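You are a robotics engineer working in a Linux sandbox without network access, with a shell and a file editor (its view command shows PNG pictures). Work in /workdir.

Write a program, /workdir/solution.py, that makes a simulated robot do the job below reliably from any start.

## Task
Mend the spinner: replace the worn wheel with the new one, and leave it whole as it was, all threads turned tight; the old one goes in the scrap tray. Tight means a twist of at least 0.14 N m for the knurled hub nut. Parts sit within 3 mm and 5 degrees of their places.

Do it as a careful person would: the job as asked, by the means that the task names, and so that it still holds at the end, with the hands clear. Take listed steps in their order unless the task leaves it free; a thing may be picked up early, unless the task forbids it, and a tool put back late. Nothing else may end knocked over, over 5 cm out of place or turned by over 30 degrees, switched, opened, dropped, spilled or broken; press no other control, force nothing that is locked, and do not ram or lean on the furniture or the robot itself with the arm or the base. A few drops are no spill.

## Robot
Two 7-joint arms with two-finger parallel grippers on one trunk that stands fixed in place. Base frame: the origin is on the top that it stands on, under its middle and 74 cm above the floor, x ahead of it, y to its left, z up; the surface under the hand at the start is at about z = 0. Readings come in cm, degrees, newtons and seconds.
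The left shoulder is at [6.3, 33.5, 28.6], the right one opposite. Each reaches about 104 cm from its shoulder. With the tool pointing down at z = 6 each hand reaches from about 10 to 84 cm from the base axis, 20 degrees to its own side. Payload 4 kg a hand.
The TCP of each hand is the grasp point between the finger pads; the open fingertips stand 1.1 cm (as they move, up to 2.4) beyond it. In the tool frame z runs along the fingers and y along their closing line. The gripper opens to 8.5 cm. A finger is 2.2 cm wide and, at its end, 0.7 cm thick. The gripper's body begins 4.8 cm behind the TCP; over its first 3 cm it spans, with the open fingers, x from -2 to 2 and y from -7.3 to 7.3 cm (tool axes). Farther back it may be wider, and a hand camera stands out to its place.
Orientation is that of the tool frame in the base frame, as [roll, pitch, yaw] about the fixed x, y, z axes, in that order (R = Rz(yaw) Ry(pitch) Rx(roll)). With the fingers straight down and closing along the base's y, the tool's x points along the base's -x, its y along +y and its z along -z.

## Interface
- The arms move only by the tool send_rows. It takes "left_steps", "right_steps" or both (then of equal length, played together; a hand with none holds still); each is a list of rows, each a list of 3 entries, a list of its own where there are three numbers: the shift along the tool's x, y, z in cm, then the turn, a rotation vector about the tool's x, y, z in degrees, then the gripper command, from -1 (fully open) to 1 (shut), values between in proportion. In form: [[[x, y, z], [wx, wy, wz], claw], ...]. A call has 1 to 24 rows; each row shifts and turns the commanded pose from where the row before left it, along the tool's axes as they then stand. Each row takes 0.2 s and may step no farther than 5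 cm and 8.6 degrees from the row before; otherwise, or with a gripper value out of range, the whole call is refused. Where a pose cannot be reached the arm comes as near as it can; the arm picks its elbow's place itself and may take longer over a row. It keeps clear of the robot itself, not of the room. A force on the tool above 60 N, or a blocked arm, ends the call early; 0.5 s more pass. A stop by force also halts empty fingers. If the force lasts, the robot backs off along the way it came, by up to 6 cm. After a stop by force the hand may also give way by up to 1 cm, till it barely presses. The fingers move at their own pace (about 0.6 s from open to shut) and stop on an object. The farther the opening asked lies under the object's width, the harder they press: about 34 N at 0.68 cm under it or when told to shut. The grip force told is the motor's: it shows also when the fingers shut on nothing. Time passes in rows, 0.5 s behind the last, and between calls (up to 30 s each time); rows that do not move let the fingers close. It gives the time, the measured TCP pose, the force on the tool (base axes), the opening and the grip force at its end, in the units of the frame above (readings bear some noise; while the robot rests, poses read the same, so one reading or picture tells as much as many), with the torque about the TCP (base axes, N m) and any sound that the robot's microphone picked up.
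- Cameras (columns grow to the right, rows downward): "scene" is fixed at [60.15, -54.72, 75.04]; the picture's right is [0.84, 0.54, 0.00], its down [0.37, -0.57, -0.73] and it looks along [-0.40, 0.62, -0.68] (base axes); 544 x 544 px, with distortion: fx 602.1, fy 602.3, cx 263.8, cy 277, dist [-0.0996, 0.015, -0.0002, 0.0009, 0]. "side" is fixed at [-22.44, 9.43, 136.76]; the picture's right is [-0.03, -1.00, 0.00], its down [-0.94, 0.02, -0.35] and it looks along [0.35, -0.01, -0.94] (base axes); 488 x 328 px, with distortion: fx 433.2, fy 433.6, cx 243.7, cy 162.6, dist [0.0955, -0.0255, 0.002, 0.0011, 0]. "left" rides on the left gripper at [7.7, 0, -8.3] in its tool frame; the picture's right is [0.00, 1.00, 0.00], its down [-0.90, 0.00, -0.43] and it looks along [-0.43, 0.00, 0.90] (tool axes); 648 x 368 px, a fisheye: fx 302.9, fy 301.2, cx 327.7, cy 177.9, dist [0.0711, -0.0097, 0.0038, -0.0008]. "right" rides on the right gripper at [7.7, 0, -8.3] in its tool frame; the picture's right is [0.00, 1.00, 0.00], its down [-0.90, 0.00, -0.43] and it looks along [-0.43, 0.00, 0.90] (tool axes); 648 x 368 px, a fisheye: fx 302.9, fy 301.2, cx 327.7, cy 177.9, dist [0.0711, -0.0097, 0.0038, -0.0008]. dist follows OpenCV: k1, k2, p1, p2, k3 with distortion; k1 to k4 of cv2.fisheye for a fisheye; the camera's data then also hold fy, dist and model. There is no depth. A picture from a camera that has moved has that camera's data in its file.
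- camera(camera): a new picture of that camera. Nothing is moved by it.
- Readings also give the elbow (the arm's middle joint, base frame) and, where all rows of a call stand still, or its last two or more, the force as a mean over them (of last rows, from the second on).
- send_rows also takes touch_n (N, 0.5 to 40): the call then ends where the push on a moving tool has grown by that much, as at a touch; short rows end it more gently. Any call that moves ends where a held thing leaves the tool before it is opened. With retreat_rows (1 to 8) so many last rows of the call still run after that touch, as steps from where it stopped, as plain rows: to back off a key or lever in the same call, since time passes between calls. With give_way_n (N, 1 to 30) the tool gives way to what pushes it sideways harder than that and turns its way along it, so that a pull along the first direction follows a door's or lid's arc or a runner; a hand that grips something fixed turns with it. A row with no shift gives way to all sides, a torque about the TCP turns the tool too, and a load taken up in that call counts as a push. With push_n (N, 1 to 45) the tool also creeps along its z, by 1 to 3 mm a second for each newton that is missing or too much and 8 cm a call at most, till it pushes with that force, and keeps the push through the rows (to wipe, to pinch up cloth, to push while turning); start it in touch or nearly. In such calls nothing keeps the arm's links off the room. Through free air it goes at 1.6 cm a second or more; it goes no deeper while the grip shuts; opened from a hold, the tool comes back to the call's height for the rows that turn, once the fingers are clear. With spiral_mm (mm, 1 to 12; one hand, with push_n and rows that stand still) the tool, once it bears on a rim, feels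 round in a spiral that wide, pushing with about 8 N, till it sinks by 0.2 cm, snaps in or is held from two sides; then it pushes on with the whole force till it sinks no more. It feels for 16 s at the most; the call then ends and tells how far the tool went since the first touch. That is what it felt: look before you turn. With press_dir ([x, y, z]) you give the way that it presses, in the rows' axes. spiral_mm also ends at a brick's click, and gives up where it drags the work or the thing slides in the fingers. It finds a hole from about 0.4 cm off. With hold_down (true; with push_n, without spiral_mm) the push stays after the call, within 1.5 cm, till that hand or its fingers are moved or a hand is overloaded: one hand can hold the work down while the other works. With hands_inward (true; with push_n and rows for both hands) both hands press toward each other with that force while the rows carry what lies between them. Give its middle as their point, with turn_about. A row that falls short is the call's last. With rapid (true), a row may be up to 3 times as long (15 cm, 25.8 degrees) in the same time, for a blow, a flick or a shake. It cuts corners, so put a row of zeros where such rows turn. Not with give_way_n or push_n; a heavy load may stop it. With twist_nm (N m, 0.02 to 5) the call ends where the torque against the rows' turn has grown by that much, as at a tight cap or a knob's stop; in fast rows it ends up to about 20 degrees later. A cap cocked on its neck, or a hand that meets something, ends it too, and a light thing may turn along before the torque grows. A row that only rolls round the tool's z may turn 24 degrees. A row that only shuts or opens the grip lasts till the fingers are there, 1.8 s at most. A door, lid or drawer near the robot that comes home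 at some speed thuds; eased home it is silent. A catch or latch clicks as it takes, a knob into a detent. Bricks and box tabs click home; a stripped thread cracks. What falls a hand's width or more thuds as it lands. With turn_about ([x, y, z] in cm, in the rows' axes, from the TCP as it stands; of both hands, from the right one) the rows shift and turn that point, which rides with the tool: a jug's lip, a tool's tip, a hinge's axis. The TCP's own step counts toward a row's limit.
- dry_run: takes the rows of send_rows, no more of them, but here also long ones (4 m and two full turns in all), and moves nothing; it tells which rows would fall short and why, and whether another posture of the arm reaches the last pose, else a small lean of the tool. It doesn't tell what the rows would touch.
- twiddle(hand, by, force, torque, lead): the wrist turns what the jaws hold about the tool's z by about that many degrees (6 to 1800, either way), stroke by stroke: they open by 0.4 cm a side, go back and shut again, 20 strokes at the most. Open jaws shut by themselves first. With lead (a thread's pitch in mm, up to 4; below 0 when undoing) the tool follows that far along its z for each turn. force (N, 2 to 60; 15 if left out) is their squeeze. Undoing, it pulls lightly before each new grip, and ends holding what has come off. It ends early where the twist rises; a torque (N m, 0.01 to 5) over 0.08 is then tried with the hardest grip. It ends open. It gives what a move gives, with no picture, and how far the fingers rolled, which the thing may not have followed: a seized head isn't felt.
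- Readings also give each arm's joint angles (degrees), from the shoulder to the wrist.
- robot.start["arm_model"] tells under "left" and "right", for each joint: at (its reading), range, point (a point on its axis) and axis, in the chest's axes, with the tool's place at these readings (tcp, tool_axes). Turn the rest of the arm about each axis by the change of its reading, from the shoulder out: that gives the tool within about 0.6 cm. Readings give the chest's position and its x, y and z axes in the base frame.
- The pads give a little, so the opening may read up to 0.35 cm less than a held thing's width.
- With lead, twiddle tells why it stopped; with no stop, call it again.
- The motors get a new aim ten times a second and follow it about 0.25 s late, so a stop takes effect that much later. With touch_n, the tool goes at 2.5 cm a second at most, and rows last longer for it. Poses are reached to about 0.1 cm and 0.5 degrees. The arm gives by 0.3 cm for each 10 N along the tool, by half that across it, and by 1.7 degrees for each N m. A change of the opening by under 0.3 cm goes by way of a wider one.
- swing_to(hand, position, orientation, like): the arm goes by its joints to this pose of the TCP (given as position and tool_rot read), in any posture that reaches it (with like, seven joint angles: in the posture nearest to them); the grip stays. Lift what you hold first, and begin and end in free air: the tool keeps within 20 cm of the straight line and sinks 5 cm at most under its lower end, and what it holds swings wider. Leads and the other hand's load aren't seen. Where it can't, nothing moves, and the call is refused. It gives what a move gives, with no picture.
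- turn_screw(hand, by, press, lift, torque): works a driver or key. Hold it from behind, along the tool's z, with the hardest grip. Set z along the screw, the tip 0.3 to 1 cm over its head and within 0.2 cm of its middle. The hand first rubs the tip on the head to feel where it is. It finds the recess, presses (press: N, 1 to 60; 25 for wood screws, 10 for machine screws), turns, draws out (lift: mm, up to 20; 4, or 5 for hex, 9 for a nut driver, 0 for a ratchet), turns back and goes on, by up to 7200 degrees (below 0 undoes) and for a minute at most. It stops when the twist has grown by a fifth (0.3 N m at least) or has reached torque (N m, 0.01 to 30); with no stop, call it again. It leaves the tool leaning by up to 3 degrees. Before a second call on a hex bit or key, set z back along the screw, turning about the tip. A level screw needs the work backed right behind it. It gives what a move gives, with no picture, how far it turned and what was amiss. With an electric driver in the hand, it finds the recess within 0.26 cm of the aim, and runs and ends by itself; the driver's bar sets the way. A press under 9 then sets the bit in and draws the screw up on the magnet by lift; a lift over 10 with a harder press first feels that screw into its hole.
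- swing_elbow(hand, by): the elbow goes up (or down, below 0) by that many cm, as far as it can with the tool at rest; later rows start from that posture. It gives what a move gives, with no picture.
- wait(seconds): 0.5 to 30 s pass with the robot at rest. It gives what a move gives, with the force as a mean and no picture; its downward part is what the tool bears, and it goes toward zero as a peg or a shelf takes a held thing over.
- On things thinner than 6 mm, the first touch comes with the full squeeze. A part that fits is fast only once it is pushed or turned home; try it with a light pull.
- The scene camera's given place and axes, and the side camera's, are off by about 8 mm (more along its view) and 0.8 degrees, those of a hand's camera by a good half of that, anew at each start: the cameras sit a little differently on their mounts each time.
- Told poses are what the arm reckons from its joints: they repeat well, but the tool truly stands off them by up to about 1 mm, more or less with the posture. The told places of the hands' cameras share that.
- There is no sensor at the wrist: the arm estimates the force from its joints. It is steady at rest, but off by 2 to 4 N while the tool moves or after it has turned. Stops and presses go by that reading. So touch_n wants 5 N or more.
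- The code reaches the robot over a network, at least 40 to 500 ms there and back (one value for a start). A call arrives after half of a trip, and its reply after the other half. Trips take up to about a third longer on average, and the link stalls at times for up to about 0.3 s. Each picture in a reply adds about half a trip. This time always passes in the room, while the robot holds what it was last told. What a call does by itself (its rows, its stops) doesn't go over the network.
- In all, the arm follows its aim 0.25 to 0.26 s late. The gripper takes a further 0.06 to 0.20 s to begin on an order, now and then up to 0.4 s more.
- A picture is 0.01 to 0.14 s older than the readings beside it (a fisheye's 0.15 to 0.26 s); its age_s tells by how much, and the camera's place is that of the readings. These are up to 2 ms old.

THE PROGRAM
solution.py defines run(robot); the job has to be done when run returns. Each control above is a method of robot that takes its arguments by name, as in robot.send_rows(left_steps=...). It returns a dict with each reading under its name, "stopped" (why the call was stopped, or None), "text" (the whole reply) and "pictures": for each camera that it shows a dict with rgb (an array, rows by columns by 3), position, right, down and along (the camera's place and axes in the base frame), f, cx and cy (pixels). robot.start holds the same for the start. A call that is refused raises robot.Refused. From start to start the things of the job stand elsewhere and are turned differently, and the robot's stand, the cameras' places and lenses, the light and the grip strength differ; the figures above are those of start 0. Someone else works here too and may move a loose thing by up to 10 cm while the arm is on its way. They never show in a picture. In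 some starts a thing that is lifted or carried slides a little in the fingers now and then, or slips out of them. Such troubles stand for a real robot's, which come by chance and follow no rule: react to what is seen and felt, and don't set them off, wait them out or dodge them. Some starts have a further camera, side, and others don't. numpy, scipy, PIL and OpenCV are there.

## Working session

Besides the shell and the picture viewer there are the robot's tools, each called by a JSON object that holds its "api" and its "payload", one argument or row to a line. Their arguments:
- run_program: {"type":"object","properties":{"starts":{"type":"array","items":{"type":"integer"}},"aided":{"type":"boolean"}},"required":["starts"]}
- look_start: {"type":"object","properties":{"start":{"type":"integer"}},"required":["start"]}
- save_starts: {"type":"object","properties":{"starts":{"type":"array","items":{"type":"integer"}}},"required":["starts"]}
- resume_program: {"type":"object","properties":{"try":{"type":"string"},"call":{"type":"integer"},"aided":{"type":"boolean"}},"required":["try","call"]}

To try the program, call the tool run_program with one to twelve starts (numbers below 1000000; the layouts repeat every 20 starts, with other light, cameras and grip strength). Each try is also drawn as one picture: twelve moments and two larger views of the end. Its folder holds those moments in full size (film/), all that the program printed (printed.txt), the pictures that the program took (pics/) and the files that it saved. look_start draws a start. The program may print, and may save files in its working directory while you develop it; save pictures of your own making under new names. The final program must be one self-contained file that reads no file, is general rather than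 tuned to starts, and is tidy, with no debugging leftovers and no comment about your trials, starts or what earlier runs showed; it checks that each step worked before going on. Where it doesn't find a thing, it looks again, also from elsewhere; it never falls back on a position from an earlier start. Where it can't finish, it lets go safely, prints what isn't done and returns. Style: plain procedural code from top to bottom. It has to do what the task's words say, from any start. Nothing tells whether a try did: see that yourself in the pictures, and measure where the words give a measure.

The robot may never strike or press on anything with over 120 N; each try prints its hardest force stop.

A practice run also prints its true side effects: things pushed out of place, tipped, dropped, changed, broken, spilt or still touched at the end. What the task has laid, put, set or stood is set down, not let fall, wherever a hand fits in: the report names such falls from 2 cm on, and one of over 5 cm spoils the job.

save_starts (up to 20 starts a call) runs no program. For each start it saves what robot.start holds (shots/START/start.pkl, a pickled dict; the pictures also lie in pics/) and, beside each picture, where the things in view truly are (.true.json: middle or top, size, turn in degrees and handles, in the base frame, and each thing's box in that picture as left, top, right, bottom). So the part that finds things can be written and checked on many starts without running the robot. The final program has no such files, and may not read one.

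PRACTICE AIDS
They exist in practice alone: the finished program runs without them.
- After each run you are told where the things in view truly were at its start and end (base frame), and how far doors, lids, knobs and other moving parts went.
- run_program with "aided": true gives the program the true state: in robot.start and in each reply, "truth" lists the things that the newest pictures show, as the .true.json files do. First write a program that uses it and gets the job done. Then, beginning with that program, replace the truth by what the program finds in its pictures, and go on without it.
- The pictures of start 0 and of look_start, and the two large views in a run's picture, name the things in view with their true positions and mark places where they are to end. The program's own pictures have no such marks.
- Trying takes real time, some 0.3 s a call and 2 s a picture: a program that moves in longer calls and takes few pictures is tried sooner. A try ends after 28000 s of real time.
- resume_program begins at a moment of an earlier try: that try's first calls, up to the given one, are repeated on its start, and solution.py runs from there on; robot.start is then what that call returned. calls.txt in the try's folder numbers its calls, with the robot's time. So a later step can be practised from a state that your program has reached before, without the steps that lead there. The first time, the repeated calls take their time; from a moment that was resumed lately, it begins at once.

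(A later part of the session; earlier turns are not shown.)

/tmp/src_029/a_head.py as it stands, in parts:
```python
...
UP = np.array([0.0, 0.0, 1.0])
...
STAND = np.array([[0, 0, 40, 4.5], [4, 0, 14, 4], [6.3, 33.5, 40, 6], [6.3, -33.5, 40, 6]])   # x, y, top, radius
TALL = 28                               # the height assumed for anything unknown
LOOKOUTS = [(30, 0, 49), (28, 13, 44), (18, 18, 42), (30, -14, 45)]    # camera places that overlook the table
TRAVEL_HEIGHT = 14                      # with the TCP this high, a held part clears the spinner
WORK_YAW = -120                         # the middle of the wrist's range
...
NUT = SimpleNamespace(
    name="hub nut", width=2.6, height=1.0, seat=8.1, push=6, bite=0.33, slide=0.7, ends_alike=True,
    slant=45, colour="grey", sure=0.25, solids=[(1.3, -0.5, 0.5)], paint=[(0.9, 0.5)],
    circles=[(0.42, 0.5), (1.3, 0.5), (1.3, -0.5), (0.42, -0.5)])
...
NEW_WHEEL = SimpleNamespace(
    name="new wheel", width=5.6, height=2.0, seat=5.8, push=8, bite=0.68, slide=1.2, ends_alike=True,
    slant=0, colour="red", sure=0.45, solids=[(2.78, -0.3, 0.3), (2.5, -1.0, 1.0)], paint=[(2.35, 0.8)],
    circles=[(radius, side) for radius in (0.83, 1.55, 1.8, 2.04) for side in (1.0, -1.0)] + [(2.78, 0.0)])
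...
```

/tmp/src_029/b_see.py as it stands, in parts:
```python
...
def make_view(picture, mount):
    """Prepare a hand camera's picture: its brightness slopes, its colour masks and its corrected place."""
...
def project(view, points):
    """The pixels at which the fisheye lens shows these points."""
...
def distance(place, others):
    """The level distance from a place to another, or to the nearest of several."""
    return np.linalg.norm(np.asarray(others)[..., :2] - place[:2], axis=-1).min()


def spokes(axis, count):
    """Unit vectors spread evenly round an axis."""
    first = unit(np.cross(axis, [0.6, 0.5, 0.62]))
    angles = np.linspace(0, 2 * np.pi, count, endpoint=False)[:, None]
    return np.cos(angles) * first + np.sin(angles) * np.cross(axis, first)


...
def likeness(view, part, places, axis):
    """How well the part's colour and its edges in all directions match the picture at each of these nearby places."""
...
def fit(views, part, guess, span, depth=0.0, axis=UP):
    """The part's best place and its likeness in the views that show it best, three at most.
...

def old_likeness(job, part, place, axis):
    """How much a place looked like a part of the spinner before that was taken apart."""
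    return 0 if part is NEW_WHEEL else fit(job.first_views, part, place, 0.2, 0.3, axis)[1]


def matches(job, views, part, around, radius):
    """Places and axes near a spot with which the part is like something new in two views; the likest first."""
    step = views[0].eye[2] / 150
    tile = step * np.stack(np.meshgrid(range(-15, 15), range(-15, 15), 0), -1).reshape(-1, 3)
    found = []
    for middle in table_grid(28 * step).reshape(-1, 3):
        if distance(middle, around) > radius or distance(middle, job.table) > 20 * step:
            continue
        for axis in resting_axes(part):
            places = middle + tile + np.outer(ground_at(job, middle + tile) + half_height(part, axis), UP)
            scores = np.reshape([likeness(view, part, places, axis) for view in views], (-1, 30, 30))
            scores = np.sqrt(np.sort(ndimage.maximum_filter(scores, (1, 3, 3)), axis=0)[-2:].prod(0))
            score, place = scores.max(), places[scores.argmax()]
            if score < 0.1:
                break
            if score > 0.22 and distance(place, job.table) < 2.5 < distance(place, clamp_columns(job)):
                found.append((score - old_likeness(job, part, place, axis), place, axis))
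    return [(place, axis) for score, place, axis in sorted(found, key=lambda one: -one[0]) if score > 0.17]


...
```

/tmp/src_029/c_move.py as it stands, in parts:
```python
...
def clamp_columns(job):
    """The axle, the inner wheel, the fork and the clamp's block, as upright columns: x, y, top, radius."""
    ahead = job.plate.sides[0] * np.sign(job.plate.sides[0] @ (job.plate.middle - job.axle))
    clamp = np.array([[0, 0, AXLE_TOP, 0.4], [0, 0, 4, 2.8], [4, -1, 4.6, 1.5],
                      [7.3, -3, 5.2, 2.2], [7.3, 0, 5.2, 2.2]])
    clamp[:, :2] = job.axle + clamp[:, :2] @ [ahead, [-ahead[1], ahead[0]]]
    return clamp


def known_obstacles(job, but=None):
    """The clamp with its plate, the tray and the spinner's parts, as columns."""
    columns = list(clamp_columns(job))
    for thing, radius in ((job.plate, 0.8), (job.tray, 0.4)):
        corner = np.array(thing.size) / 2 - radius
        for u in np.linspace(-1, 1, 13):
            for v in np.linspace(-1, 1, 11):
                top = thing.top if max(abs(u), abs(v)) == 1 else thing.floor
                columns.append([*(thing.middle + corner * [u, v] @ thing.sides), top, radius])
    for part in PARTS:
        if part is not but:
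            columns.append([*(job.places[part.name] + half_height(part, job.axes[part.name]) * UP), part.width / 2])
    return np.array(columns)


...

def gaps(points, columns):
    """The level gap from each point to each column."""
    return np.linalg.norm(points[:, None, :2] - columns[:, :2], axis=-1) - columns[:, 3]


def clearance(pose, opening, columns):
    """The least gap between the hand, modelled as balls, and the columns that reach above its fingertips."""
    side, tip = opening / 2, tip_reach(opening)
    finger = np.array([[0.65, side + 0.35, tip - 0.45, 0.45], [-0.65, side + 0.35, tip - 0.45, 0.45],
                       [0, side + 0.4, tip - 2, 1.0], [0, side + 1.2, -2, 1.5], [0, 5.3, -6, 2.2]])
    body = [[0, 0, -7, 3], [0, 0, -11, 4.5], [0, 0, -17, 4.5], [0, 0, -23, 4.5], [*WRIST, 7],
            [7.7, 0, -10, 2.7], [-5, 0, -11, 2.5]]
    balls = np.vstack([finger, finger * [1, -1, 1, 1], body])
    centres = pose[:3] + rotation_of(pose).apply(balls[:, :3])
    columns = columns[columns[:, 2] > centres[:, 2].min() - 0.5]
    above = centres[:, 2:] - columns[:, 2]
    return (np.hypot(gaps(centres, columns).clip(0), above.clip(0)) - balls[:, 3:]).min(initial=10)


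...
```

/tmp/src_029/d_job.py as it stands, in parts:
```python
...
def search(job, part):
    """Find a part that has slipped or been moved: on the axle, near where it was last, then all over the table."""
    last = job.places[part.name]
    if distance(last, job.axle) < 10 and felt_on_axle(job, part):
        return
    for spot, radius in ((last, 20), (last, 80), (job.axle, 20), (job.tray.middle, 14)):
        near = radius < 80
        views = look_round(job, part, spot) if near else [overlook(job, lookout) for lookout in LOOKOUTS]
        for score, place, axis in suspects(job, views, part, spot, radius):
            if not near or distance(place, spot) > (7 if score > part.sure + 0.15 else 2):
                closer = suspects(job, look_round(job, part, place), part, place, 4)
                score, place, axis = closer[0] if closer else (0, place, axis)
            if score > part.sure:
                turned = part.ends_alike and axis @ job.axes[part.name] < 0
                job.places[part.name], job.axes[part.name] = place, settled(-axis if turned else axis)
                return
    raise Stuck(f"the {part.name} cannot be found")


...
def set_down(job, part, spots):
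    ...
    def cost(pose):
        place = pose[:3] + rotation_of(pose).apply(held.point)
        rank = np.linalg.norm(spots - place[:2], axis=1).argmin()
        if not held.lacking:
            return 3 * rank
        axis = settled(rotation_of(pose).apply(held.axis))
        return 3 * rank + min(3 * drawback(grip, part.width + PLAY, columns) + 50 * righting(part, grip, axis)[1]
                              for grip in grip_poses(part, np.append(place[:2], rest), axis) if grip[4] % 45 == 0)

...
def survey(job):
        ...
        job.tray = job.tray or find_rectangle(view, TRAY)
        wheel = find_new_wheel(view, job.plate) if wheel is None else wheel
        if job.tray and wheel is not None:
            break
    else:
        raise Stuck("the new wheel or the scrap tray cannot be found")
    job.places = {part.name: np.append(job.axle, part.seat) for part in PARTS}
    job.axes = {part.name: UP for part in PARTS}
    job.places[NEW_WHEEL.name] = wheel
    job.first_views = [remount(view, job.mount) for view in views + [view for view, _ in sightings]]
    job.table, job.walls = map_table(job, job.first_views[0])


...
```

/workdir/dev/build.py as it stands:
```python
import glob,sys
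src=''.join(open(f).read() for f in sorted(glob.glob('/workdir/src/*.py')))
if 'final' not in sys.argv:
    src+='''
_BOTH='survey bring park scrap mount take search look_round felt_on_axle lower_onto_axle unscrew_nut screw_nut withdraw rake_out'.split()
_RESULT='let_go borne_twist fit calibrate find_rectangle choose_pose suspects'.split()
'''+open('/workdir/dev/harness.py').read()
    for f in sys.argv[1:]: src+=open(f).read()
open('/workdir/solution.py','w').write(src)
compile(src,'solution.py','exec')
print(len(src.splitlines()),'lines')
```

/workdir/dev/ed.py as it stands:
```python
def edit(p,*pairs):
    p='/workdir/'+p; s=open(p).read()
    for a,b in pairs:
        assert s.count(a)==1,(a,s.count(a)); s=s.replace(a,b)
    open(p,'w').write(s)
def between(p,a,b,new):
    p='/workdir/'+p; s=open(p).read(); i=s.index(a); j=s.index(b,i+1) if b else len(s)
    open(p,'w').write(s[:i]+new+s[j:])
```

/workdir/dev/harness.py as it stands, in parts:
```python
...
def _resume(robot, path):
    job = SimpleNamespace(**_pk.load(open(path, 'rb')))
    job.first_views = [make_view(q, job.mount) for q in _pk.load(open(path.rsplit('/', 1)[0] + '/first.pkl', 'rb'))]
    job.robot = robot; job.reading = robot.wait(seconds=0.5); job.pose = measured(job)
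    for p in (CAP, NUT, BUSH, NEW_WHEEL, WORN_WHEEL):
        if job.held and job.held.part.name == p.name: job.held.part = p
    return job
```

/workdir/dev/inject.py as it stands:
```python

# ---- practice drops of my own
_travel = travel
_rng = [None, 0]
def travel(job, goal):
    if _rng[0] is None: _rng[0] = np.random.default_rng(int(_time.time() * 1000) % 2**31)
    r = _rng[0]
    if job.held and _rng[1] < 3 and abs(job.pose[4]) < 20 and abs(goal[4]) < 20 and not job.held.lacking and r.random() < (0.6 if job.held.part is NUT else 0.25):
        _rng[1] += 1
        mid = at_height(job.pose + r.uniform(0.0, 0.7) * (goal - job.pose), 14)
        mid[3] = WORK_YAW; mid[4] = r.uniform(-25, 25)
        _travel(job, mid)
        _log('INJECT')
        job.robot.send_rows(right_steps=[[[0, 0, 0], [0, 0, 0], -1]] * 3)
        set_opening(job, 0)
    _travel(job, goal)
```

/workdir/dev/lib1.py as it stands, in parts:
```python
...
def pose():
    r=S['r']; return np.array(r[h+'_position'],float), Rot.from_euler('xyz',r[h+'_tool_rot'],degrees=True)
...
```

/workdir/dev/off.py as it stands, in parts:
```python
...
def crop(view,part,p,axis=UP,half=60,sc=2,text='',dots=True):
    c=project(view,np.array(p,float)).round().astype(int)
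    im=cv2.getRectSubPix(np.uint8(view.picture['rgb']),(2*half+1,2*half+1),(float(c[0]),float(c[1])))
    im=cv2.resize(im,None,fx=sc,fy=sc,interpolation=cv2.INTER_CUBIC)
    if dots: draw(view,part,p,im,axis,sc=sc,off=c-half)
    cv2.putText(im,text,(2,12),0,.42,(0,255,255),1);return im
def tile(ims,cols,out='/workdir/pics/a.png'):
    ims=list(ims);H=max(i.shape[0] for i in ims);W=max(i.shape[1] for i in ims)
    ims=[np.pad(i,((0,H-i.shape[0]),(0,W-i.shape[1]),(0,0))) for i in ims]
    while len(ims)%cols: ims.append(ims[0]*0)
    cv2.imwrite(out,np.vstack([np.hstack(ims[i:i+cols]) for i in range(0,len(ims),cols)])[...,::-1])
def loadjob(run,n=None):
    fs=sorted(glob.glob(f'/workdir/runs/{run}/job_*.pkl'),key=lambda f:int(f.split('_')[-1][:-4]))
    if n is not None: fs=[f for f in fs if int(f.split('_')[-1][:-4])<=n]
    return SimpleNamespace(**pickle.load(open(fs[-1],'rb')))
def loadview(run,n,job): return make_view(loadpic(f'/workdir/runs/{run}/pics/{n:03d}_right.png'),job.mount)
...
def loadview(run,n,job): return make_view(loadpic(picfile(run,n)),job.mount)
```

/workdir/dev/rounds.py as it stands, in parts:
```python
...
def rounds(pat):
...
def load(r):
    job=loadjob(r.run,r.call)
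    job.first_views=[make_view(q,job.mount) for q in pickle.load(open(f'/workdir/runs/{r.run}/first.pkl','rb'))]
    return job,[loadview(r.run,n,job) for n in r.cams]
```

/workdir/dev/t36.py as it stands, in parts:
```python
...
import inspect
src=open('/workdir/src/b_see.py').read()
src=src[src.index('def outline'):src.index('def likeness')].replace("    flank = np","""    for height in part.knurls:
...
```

```bash
cd /workdir && dev/e 030 | grep -A6 -E "start77|start78" | cut -c1-700; grep -nE "suspects|>search" runs/030_start77/log.txt | tail -14 | cut -c1-260
```

```text
== 030_start77 
   [hub nut park] INJECT@85 thud@86 sear@89 (0.615 [30.9 9.9 0.6] [-0.0 0.0 1. ]) take@100 sear@113 (0.629 [32.0 13.4 0.6] [-0.0 0.0 1. ]) take@122 
   [new wheel mount] INJECT@175 thud@176 sear@179 (1.023 [25.0 11.4 1.1] [0. 0. 1.]) take@190 
   [hub nut mount] INJECT@232 sear@236 (0.529 [29.8 20.1 0.5] [0. 0. 1.]) (0.611 [29.8 20.1 0.5] [0. 0. 1.]) take@257 park@268 take@276 park@282 let[0.1,0.0,0.1]t90@287 sear@289 (0.310 [10.8 13.7 1.4] [-0.9 0.2 0.1]) take@299 park@304 sear@312 (0.218 [26.6 14.9 0.6] [0. 0. 1.]) (0.255 [41.4 17.4 1.3] [ 0.1 -0.9 -0.0]) ) (0.165 [19.1 13.0 1.4] [-0.5 -0.8 0. ]) ) )
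== 030_start78 
   [hub nut park] INJECT@81 sear@85 (0.567 [22.9 -0.5 0.5] [0. 0. 1.]) (0.509 [22.8 -0.4 0.5] [0. 0. 1.]) take@106 INJECT@114 thud@115 sear@118 (0.500 [21.5 -0.2 0.5] [0. 0. 1.]) take@127 DROP@135 sear@137 (0.513 [20.7 1.7 0.6] [-0.1 0.0 0.9]) take@146 
   [new wheel mount] park@195 take@204 
   [bush mount] DROP@225 sear@227 (0.544 [33.3 0.1 1.1] [ 0.7 -0.4 0.4]) (0.612 [33.3 0.0 1.1 ] [ 0.7 -0.4 0.4]) take@246 park@255 sear@263 (0.559 [21.0 -0.0 1.1] [-0.7 0.7 -0.0]) take@273 park@279 sear@285 (0.674 [20.8 0.0 1.0] [0.0 0.0 1. ]) take@294 sp 
   [hub nut mount] sp park@325 take@332 park@338 sear@344 (0.385 [21.3 -0.7 1.4] [-0.7 0.7 -0.0]) take@353 park@359 sear@366 (0.558 [23.1 5.9 0.5] [0. 0. 1.]) take@375 DROP@382 sear@384 (0.547 [22.3 6.6 0.6] [0. 0. 1.]) take@393 tw0.49
== 030_start79 
   [bush mount] sear@138 (0.803 [ 32.0 -13.8 1.1] [ 0. -0. 1.]) take@147 sp  tw0.46
268:  >search new wheel [call 179]
286:    <suspects (  ) new wheel [26.02 11.37 12.74] 20 = ((1.023 [25.07 11.46  1.12] [0. 0. 1.]) (0.322 [26.27  3.71  2.63] [ 0.38 -0.91 -0.14]))
366:  >search hub nut [call 236]
384:    <suspects (  ) hub nut [30.03  7.85 12.01] 20 = ((0.529 [29.83 20.18  0.59] [0. 0. 1.]) (0.130 [29.45 -3.19  1.22] [-0.84 -0.54  0.05]))
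399:    <suspects (  ) hub nut [29.83 20.18  0.59] 4 = ((0.611 [29.88 20.17  0.57] [0. 0. 1.]))
455:    >search hub nut [call 289]
470:      <suspects (  ) hub nut [10.97 14.01  1.3 ] 20 = ((0.310 [10.81 13.77  1.44] [-0.96  0.25  0.11]) (0.215 [15.86 12.58  0.85] [ 0.45 -0.54  0.71]))
491:    >search hub nut [call 312]
505:      <suspects (  ) hub nut [26.95 15.03  0.5 ] 20 = ((0.218 [26.63 14.91  0.62] [0. 0. 1.]))
519:      <suspects (   ) hub nut [26.95 15.03  0.5 ] 80 = ((0.255 [41.44 17.43  1.38] [ 0.19 -0.98 -0.09]))
533:      <suspects (  ) hub nut [41.44 17.43  1.38] 4 = ()
547:      <suspects (  ) hub nut [26.94  1.93] 20 = ((0.165 [19.12 13.05  1.44] [-0.58 -0.82  0.  ]))
561:      <suspects (  ) hub nut [19.12 13.05  1.44] 4 = ()
576:      <suspects (  ) hub nut [ 32.  -24.7] 14 = ()
```

```bash
cd /workdir && cat > dev/t46.py <<'E'
exec(open('/workdir/dev/off.py').read());exec(open('/workdir/dev/rounds.py').read())
ims=[]
for r in [r for r in rounds(sys.argv[1]) if r.call==int(sys.argv[2])]:
    job,views=load(r);c=np.array(r.true['centre']);p,s=fit(views,r.part,c,0.4,0.3)
    print(r.true,p,s,[likeness(v,r.part,p[None],UP) for v in views],old_likeness(job,r.part,p,UP),[fit([v],r.part,p,0.2)[1] for v in job.first_views])
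    for v in views+job.first_views: ims+= [crop(v,r.part,p,half=50,sc=2,dots=False)]
tile(ims,5)
E
python dev/t46.py 030_start77 312
```

```text
{'name': 'knurled hub nut', 'centre': [26.7, 15.0, 0.5], 'size': [2.6, 2.6, 1.0], 'yaw': 103.0, 'tilt': 0, 'foot_top_z': [0.0, 1.0]} [26.64 14.91  0.62] 0.67781085 [array([0.74], dtype=float32), array([0.71], dtype=float32), array([0.59], dtype=float32)] 0.45745733 [np.float32(0.48513016), np.float32(0.48107114), np.float32(0.38221642), np.float32(0.0022833212), np.float32(0.22941613), np.float32(0.21437667)]
```

View /workdir/pics/a.png

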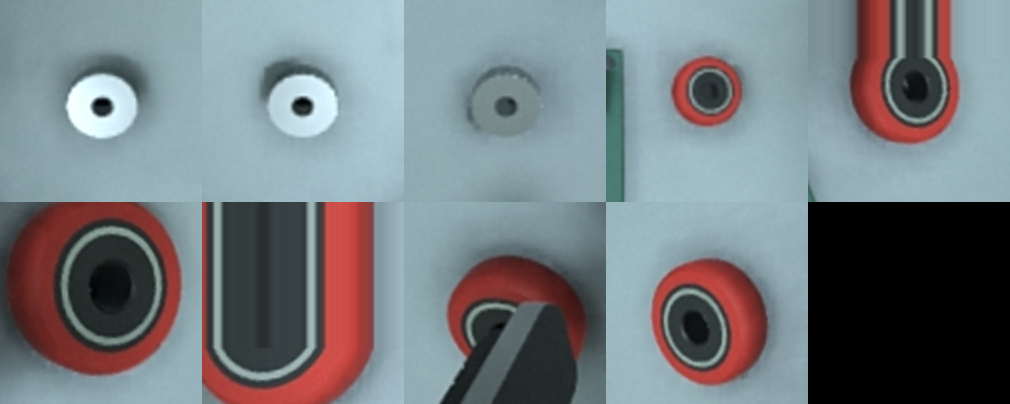

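```bash
cd /workdir && python - <<'E'
exec(open('/workdir/dev/ed.py').read())
between('src/b_see.py','def old_likeness','def matches','''def old_likeness(job, part, place, axis):
    """How much a place looked like a part of the spinner before that was taken apart."""
    vacated = distance(place, job.first_wheel) < 4 < distance(place, job.places[NEW_WHEEL.name])
    return 0 if part is NEW_WHEEL or vacated else fit(job.first_views, part, place, 0.2, 0.3, axis)[1]


def off_table(job, place):
    """How far a place lies from the open table, which goes on between the robot's columns to its back edge."""
    return 0 if place[0] < 5 and gaps(place[None], STAND).min() > 0 else distance(place, job.table)


''')
edit('src/b_see.py',('distance(middle, job.table) > 20 * step','off_table(job, middle) > 20 * step'),
('distance(place, job.table) < 2.5 <','off_table(job, place) < 2.5 <'))
between('src/c_move.py','def gaps','def clearance','')
edit('src/b_see.py',('def spokes(','''def gaps(points, columns):
    """The level gap from each point to each upright column, given as x, y, top, radius."""
    return np.linalg.norm(points[:, None, :2] - columns[:, :2], axis=-1) - columns[:, 3]


def spokes('''))
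edit('src/c_move.py',(", as upright columns: x, y, top, radius.",", as columns."))
edit('src/a_head.py',('''LOOKOUTS = [(30, 0, 49), (28, 13, 44), (18, 18, 42), (30, -14, 45)]    # camera places that overlook the table
''','''LOOKOUTS = [(30, 0, 49), (28, 13, 44), (18, 18, 42), (18, -10, 44), (18, -20, 48), (30, -14, 45)]   # camera places
'''))
edit('src/d_job.py',('job.places[NEW_WHEEL.name] = wheel','job.places[NEW_WHEEL.name] = job.first_wheel = wheel'),
('''            return 3 * rank
''','''            return 3 * rank + abs(pose[3] - job.pose[3]) / 60
'''))
E
awk 'length>120' src/*.py; grep -nE ">search" runs/030_start76/log.txt; dev/res 030_start76 $(grep -E ">search" runs/030_start76/log.txt | tail -1 | grep -oE "[0-9]+") NUT park
```

```text
117:  >search hub nut [call 85]
1182 lines
```

```bash
cd /workdir && python - <<'E'
exec(open('/workdir/dev/ed.py').read())
edit('dev/harness.py',("    job.robot = robot; job.reading","    if not hasattr(job, 'first_wheel'): job.first_wheel = _pk.load(open(path.rsplit('/', 1)[0] + '/job_15.pkl', 'rb'))['places']['new wheel']\n    job.robot = robot; job.reading"))
edit('dev/rounds.py',("    job=loadjob(r.run,r.call)\n","    job=loadjob(r.run,r.call);job.first_wheel=loadjob(r.run,30).places['new wheel']\n"))
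E
dev/res 030_start76 85 NUT park
```

```text
1183 lines
```

{"api": "resume_program", "payload": {
  "try": "030_start76",
  "call": 85,
  "aided": true
}}

```text
start 76: the program ran to its end; ended at 486 s after 110 calls; force stops 0; side effects: none; picture: runs/031_start76/film.png
truly, at the start (base frame, cm): new wheel middle [3.4, 12.9, 1.0], turned -20.0 degrees; hub cap middle [27.0, 7.0, 8.0], turned -90.0 degrees; worn wheel middle [27.0, 7.0, 5.8], turned -90.0 degrees; scrap tray top [32.0, -20.0, 0.4], turned -90.0 degrees; leaflet middle [57.0, -4.2, 13.3], turned -86.0 degrees; scrap tray middle [32.0, -20.0, 1.3], turned -90.0 degrees
truly, at the end (base frame, cm): new wheel middle [3.4, 12.9, 1.0], turned -20.0 degrees; brass axle bush middle [27.0, 7.0, 6.7], turned -90.0 degrees; hub cap middle [17.0, 11.9, 1.1], turned -120.0 degrees; worn wheel middle [27.0, 7.0, 5.8], turned -90.0 degrees; scrap tray top [32.0, -20.0, 0.4], turned -90.0 degrees; scrap tray middle [32.0, -20.0, 1.3], turned -90.0 degrees; leaflet middle [57.0, -4.2, 13.3], turned -86.0 degrees
Traceback (most recent call last):
  File "solution.py", line 1164, in run
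    try: _run(p)
         ~~~~^^^
  File "solution.py", line 1181, in _run
    if '' == '': search(job, NUT)
                 ~~~~~~^^^^^^^^^^
  File "solution.py", line 1118, in g
    try: r = f(*a, **k)
             ~^^^^^^^^^
  File "solution.py", line 654, in search
    raise Stuck(f"the {part.name} cannot be found")
<run_path>.Stuck: the hub nut cannot be found

sim 481.8 real 354 calls 110
```

```bash
cd /workdir && dev/lg 031_start76 10 130 nut | grep -vE "^#[0-9]+ rows[0-9]+ \[.* w 8\.[45]" | cut -c1-170 | uniq -f1 | head -100; grep suspects runs/031_start76/log.txt | cut -c1-350
```

```text
choose [28.2 4 14 -180 0 0]
#12 cam nut [-5.0,-9.3,1.3] y-169 t90
>look_round hub nut [18.8 14.37 0.78] 
choose [17.07 15.37 14 -30 0 0]
#15 cam 
choose [19.8 16.1 14 -120 0 0]
#18 cam 
choose [20.53 13.37 14 -210 0 0]
#21 cam nut [-5.0,-9.3,1.3] y-169 t90
#23 swing_to {'hand': 'right'} [33.5 -0.02 38.27 -0.2 25.1 -0.2] Fz-0.4 w 8.47
#24 rows1 [33.51 -0.01 38.25 -0.2 25.1 -0.2] Fz-0.4 w 0.0
#25 cam nut [-5.0,-9.3,1.3] y-169 t90
#26 swing_to {'hand': 'right'} [31.47 13.03 33.2 -0.2 25.1 -0.3] Fz0.2 w 0.0
#27 rows1 [31.49 12.99 33.22 -0.2 25.1 -0.2] Fz0.0 w 0.0
#28 cam nut [-5.0,-9.3,1.3] y-169 t90
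#29 swing_to {'hand': 'right'} [21.47 17.98 31.22 0 24.9 0.1] Fz-0.5 w 0.0
#30 rows1 [21.47 17.98 31.23 -0.1 25 0.1] Fz-0.2 w 0.0
#31 cam nut [-5.0,-9.3,1.3] y-169 t90
#32 swing_to {'hand': 'right'} [21.42 -10.02 33.25 -0.2 25.1 0.1] Fz-0.1 w 0.0
#33 rows1 [21.43 -10 33.25 -0.1 25.1 0.1] Fz0.1 w 0.0
#34 cam nut [-5.0,-9.3,1.3] y-169 t90
#35 swing_to {'hand': 'right'} [21.5 -20.07 37.2 0.2 24.9 0.2] Fz0.0 w 0.0
#36 rows1 [21.49 -20.02 37.23 0.2 24.9 0.1] Fz-0.1 w 0.0
#37 cam nut [-5.0,-9.3,1.3] y-169 t90
#38 swing_to {'hand': 'right'} [33.46 -13.99 34.14 0.2 24.9 0.1] Fz-0.1 w 0.0
#39 rows1 [33.43 -14.02 34.16 0.2 24.9 0.1] Fz-0.1 w 0.0
#40 cam nut [-5.0,-9.3,1.3] y-169 t90
>look_round hub nut [42.16 -8.57 1.97] 
choose [40.43 -7.57 31 -30 0 0]
#43 cam nut [-5.0,-9.3,1.3] y-169 t90
choose [40.67 -11.15 19.87 -120 15 0]
#46 cam nut [-5.0,-9.3,1.3] y-169 t90
choose [43.89 -9.57 31 -210 0 0]
#49 cam nut [-5.0,-9.3,1.3] y-169 t90
>look_round hub nut [39.27 -9.17 2.9] 
choose [33.97 -9.17 13.04 0 -15 0]
#53 cam 
choose [37.78 -11.75 19.87 -120 15 0]
#56 cam nut [-5.0,-9.3,1.3] y-169 t90
choose [40.27 -10.9 20 -240 0 0]
#59 cam nut [-5.0,-9.3,1.3] y-169 t90
>look_round hub nut [40.26 17.04 0.71] 
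choose [38.53 18.04 14 -30 0 0]
#63 cam 
choose [39.55 15.8 14.07 -120 15 0]
#66 cam nut [-5.0,-9.3,1.3] y-169 t90
choose [39.02 17.76 14.07 -210 15 0]
#69 cam nut [-5.0,-9.3,1.3] y-169 t90
>look_round hub nut [43.5 -18.62 0.98] 
choose [41.76 -17.62 14 -30 0 0]
#73 cam 
choose [42 -21.21 19.87 -120 15 0]
#76 cam nut [-5.0,-9.3,1.3] y-169 t90
choose [40.91 -17.13 19.87 -210 15 0]
#79 cam 
>look_round hub nut [39.33 -18.57 1.06] 
choose [37.6 -17.57 14 -30 0 0]
#83 cam 
choose [40.33 -16.84 14 -120 0 0]
#86 cam nut [-5.0,-9.3,1.3] y-169 t90
choose [40.33 -20.3 14 -240 0 0]
#89 cam 
>look_round hub nut [27.05 6.99] 
choose [25.32 7.99 14 -30 0 0]
#93 cam 
choose [28.05 8.73 14 -120 0 0]
#96 cam 
choose [28.79 5.99 14 -210 0 0]
#99 cam nut [-5.0,-9.3,1.3] y-169 t90
>look_round hub nut [32.3 -19.7] 
choose [30.57 -18.7 14 -30 0 0]
#103 cam 
choose [33.3 -17.97 14 -120 0 0]
#106 cam nut [-5.0,-9.3,1.3] y-169 t90
choose [34.03 -20.7 14 -210 0 0]
#109 cam 
Traceback (most recent call last):
File "solution.py",line 1164,in run
try: _run(p)
~~~~^^^
File "solution.py",line 1181,in _run
if '' == '': search(job,NUT)
~~~~~~^^^^^^^^^^
File "solution.py",line 1118,in g
try: r = f(*a,**k)
~^^^^^^^^^
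File "solution.py",line 654,in search
raise Stuck(f"the {part.name} cannot be found")
<run_path>.Stuck: the hub nut cannot be found

#110 cam 
  <suspects (  ) hub nut [26.2   4.   12.08] 20 = ((0.173 [18.8  14.37  0.78] [-0.58 -0.82  0.  ]))
  <suspects (  ) hub nut [18.8  14.37  0.78] 4 = ()
  <suspects (     ) hub nut [26.2   4.   12.08] 80 = ((0.333 [42.16 -8.57  1.97] [ 0.2  -0.97 -0.13]) (0.320 [39.27 -9.17  2.9 ] [ 0.16 -0.98 -0.12]) (0.226 [40.26 17.04  0.71] [ 0.17 -0.99  0.  ]) (0.224 [ 43.5  -18.62   0.98] [-0.35 -0.94  0.  ]) (0.213 [ 39.33 -18.57   1.06] [-0.09 -1.    0.  ]))
  <suspects (  ) hub nut [42.16 -8.57  1.97] 4 = ()
  <suspects (  ) hub nut [39.27 -9.17  2.9 ] 4 = ()
  <suspects (  ) hub nut [40.26 17.04  0.71] 4 = ()
  <suspects (  ) hub nut [ 43.5  -18.62   0.98] 4 = ()
  <suspects (  ) hub nut [ 39.33 -18.57   1.06] 4 = ()
  <suspects (  ) hub nut [27.05  6.99] 20 = ()
  <suspects (  ) hub nut [ 32.3 -19.7] 14 = ()
```

```bash
cd /workdir && cat > dev/t47.py <<'E'
exec(open('/workdir/dev/off.py').read())
run='031_start76';job=loadjob(run,40)
job.first_views=[make_view(q,job.mount) for q in pickle.load(open('/workdir/runs/030_start76/first.pkl','rb'))]
views=[loadview(run,n,job) for n in (25,28,31,34,37,40)];c=np.array([-5,-9.3,1.3])
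(p,s),ax=max(((fit(views,NUT,c,0.6,0.3,ax),ax) for ax in spokes(UP,24)[:12]),key=lambda o:o[0][1])
print(p,s,ax,[fit([v],NUT,p,0.5,axis=ax)[1] for v in views],old_likeness(job,NUT,p,ax))
ims=[]
for v in views:
    im=np.uint8(v.picture['rgb']).copy()
    for q,col in ((c,(255,0,0)),([42.16,-8.57,1.97],(0,0,255)),([40.26,17.04,0.71],(0,0,255)),([43.5,-18.6,1],(0,0,255))):
        x,y=project(v,np.array(q));cv2.circle(im,(int(x),int(y)),18,col,1)
    ims.append(im)
tile(ims,2)
E
python dev/t47.py
```

```text
[-4.74 -9.3   1.3 ] 0.21203303 [ 0.17 -0.99  0.  ] [np.float32(0.0), np.float32(0.0), np.float32(0.22731644), np.float32(0.24267597), np.float32(0.20091096), np.float32(0.0)] 0.10119507
```

View /workdir/pics/a.png

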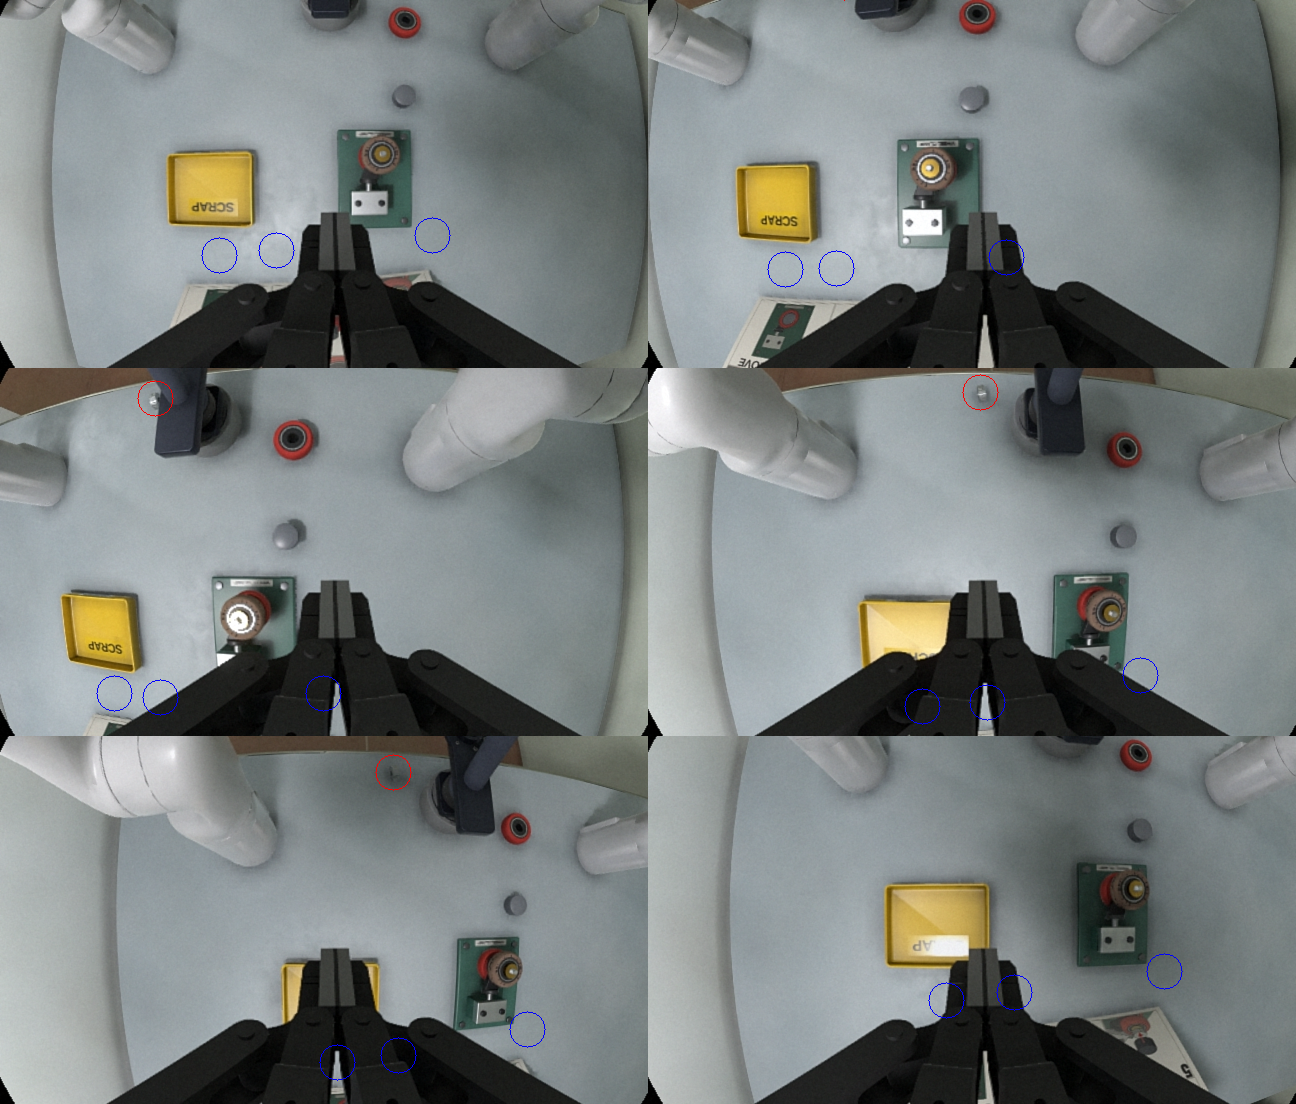

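```bash
cd /workdir && python - <<'E'
exec(open('/workdir/dev/ed.py').read())
edit('src/a_head.py',('''LOOKOUTS = [(30, 0, 49), (28, 13, 44), (18, 18, 42), (18, -10, 44), (18, -20, 48), (30, -14, 45)]   # camera places
''','''LOOKOUTS = [(30, 0, 49), (28, 13, 44), (18, 18, 42), (30, -14, 45)]    # camera places that overlook the table
SWEEP = np.array([(2, -15), (2, 15), (20, -36), (20, -18), (17, 0), (20, 18), (22, 36),
                  (36, -27), (36, -9), (36, 9), (36, 27)])             # spots whose near views cover the table
'''))
edit('src/d_job.py',('''    for spot, radius in ((last, 20), (last, 80), (job.axle, 20), (job.tray.middle, 14)):
''','''    sweep = [(spot, 14) for spot in (job.axle, job.tray.middle, *SWEEP) if distance(spot, job.table) < 4]
    for spot, radius in [(last, 20), (last, 80), *sweep]:
'''))
E
dev/res 030_start76 85 NUT park
```

```text
1186 lines
```

{"api": "resume_program", "payload": {
  "try": "030_start76",
  "call": 85,
  "aided": true
}}

```text
start 76: the program ran to its end; ended at 660 s after 180 calls; force stops 0; side effects: none; picture: runs/032_start76/film.png
truly, at the start (base frame, cm): new wheel middle [3.4, 12.9, 1.0], turned -20.0 degrees; hub cap middle [27.0, 7.0, 8.0], turned -90.0 degrees; worn wheel middle [27.0, 7.0, 5.8], turned -90.0 degrees; scrap tray top [32.0, -20.0, 0.4], turned -90.0 degrees; leaflet middle [57.0, -4.2, 13.3], turned -86.0 degrees; scrap tray middle [32.0, -20.0, 1.3], turned -90.0 degrees
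truly, at the end (base frame, cm): new wheel middle [3.4, 12.9, 1.0], turned -20.0 degrees; brass axle bush middle [27.0, 7.0, 6.7], turned -90.0 degrees; knurled hub nut middle [28.5, 17.9, 0.5], turned -37.0 degrees; hub cap middle [17.0, 11.9, 1.1], turned -120.0 degrees; worn wheel middle [27.0, 7.0, 5.8], turned -90.0 degrees; scrap tray top [32.0, -20.0, 0.4], turned -90.0 degrees; leaflet middle [57.0, -4.2, 13.3], turned -86.0 degrees; scrap tray middle [32.0, -20.0, 1.3], turned -90.0 degrees
STEP DONE
sim 629.4 real 628 calls 180
```

```bash
cd /workdir && dev/lg 032_start76 62 330 nut | grep -vE "^#[0-9]+ rows[0-9]+ \[.* w 8\.[45][0-9]?$|^choose.* 14 -[0-9]+ 0 0|cam $" | cut -c1-170 | uniq -f1 | head -90; grep suspects runs/032_start76/log.txt | cut -c1-250
```

```text
#62 cam nut [-5.0,-9.3,1.3] y-169 t90
#63 dry_run9 SHORT right hand would fall short: row 2,3,4,5,6,7,8,9 (row 2: the arm would meet the robot's body; short by 2.4 cm and 19.0 degrees; another posture
  (27 short)
#90 cam nut [-5.0,-9.3,1.3] y-169 t90
>look_round hub nut [27.05 6.99] 
#93 cam nut [-5.0,-9.3,1.3] y-169 t90
>look_round hub nut [32.3 -19.7] 
#103 cam nut [-5.0,-9.3,1.3] y-169 t90
>look_round hub nut [2 -15] 
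#113 cam nut [-5.0,-9.3,1.3] y-169 t90
choose [3.73 -16 20 -210 0 0]
#119 cam nut [-5.0,-9.3,1.3] y-169 t90
>look_round hub nut [-5.04 -9.27 1.56] 
#120 dry_run10 SHORT right hand would fall short: row 6,7,8,9,10 (row 6: the arm would meet the robot's body; short by 1.7 cm and 18.0 degrees; another posture of the
choose [-7.04 -9.27 14 0 0 0]
#124 cam nut [-5.0,-9.3,1.3] y-169 t90
choose [-6.54 -11.86 19.87 -120 15 0]
#127 cam nut [-5.0,-9.3,1.3] y-169 t90
>bring hub nut park 
>take hub nut 0 
#131 dry_run10 SHORT right hand would fall short: row 9,10 (row 9: joint 4 at its end (1 is at the shoulder); short by 5.2 cm and 0.0 degrees; no clear posture reaches th
  (2 short)
choose [-5.8 -9.39 3.15 -170.19 0 0]
#134 rows14 [-5.83 -9.4 13.76 -170.1 0.1 0.2] Fz1.8 w 3.84
#135 rows4 [-5.83 -9.39 13.77 -170.1 0.1 0.2] Fz1.6 w 2.24
#136 rows24 T [-5.76 -9.42 4.43 -170.1 0.1 0.2] Fz-0.7 w 2.24
#137 rows3 T [-5.78 -9.41 3.3 -170.1 0.1 0.3] Fz0.8 w 2.24
#138 rows1 [-5.79 -9.41 3.26 -170.1 -0.2 -0.3] Fz0.4 w 1.01
>park hub nut 
choose [24 -4 3.26 -150 -0.1 0]
#140 rows24 [24.01 -4 10.24 -149.9 0.1 -0.3] Fz0.4 w 1.01
#141 rows5 [23.94 -3.99 6.37 -149.9 0.1 -0.2] Fz0.3 w 1.01
#142 rows5 T [23.97 -3.96 4 -149.9 0.1 -0.3] Fz0.7 w 1.01
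#143 rows11 T [23.98 -3.92 3.24 -149.9 0 -0.3] Fz-0.7 w 1.01 TOUCH
#144 cam nut [24.6,-3.6,1.3] y-150 t90
INHAND let_go knurled hub nut [0.7 0.04 -0.02] tilt 90
#145 rows1 [23.98 -3.92 3.24 -149.9 0.1 -0.3] Fz-1.1 w 3.84
#146 rows6 [24.01 -3.95 6.81 -149.9 0.1 -0.3] Fz-2.7 w 3.84
>search hub nut 
>look_round hub nut [23.97 -3.91 1.3] 
#149 cam nut [24.5,-3.6,1.3] y-150 t90
>take hub nut 0 
choose [24.76 -3.89 2.05 -50.19 45 0]
#157 rows24 [24.71 -3.91 9.78 -50.2 22.6 -0.2] Fz-1.9 w 3.84
#158 rows6 [24.78 -3.92 5.67 -50.2 44.9 -0] Fz-1.1 w 3.84
#159 rows4 [24.78 -3.92 5.67 -50.2 44.8 -0] Fz-1.1 w 3.84
#160 rows10 T [24.72 -3.9 2.37 -50.2 44.9 0] Fz0.4 w 3.88 TOUCH
#161 rows1 T [24.72 -3.92 2.37 -50.2 44.9 0] Fz0.2 w 3.88 TOUCH
#162 rows1 [24.69 -3.82 2.46 -50.2 44.9 0.1] Fz1.6 w 2.68
>park hub nut 
choose [27.32 18 2.56 0 -45.1 0]
#164 rows24 [27.37 18.09 6.18 -0.3 -42.1 0.3] Fz0.7 w 2.68
#165 rows3 [27.32 18.08 5.6 -0.4 -44.8 0.4] Fz0.6 w 2.68
#166 rows5 T [27.32 18.08 3.25 -0.4 -44.8 0.3] Fz0.4 w 2.68
#167 rows11 T [27.33 18.11 2.45 -0.4 -44.8 0.3] Fz0.2 w 2.68 TOUCH
#168 cam nut [28.5,18.0,2.2] y-34 t9
INHAND let_go knurled hub nut [-0.3 -0.11 -1.02] tilt 9
#169 rows1 [27.33 18.11 2.44 -0.4 -44.8 0.3] Fz-0.4 w 3.8
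#170 rows5 [27.31 18.08 4.45 -0.4 -44.8 0.4] Fz-1.3 w 3.8
>search hub nut 
>look_round hub nut [29.01 18.11 0.5] 
#173 cam nut [28.5,17.9,0.5] y-37 t0
  <suspects (  ) hub nut [26.2   4.   12.08] 20 = ((0.172 [18.87 14.52  0.81] [-0.58 -0.82  0.  ]))
  <suspects (  ) hub nut [18.87 14.52  0.81] 4 = ()
  <suspects (   ) hub nut [26.2   4.   12.08] 80 = ((0.274 [40.46 17.05  2.17] [ 0.04 -1.   -0.03]) (0.184 [43.96  8.01  1.26] [-0.28 -0.96  0.03]) (0.154 [ -0.46 -35.31   3.81] [-0.96  0.29  0.01]))
  <suspects (  ) hub nut [40.46 17.05  2.17] 4 = ((0.226 [38.18 11.53  1.43] [-0.99  0.    0.12]))
  <suspects (  ) hub nut [43.96  8.01  1.26] 4 = ()
  <suspects (  ) hub nut [ -0.46 -35.31   3.81] 4 = ((0.218 [  0.98 -36.78   1.07] [-0.99 -0.17  0.  ]))
  <suspects (  ) hub nut [27.05  6.99] 14 = ()
  <suspects (  ) hub nut [ 32.3 -19.7] 14 = ()
  <suspects (  ) hub nut [  2 -15] 14 = ((0.287 [-5.04 -9.27  1.56] [ 0.17 -0.99  0.  ]))
  <suspects (  ) hub nut [-5.04 -9.27  1.56] 4 = ((0.254 [-5.8  -9.39  1.3 ] [ 0.17 -0.99  0.  ]))
      <suspects (  ) hub nut [23.97 -3.91  1.3 ] 20 = ((0.259 [23.95 -2.91  0.78] [-0.64  0.77  0.  ]) (0.187 [17.79 10.03  1.71] [-0.4   0.83  0.39]) (0.162 [30.55 10.95  2.32] [0.01 0.69 0.72]) (0.138 [ 4.33 -6.98  1.72] [ 0.31 -0.95  0.03]) (0.111
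      <suspects (  ) hub nut [29.01 18.11  0.5 ] 20 = ((0.628 [28.55 17.85  0.64] [0. 0. 1.]) (0.229 [17.12 13.37  0.92] [-0.24 -0.66  0.71]) (0.148 [27.76  1.89  2.47] [-0.75 -0.36  0.56]) (0.121 [23.83  3.27  2.18] [ 0.18 -0.72  0.67]))
```

```bash
cd /workdir && sed -i 's/gaps(place\[None\], STAND).min() > 0 else/gaps(place[None], STAND).min() > 2 else/' src/b_see.py && sed -i 's/(0.6 if job.held.part is NUT else 0.25)/(0.4 if job.held.part is NUT else 0.35)/; s/r.uniform(0.0, 0.7)/r.uniform(0.25, 0.75)/; s/r.uniform(-25, 25)/r.uniform(-15, 15)/' dev/inject.py && python dev/build.py dev/inject.py
```

```text
1196 lines
```

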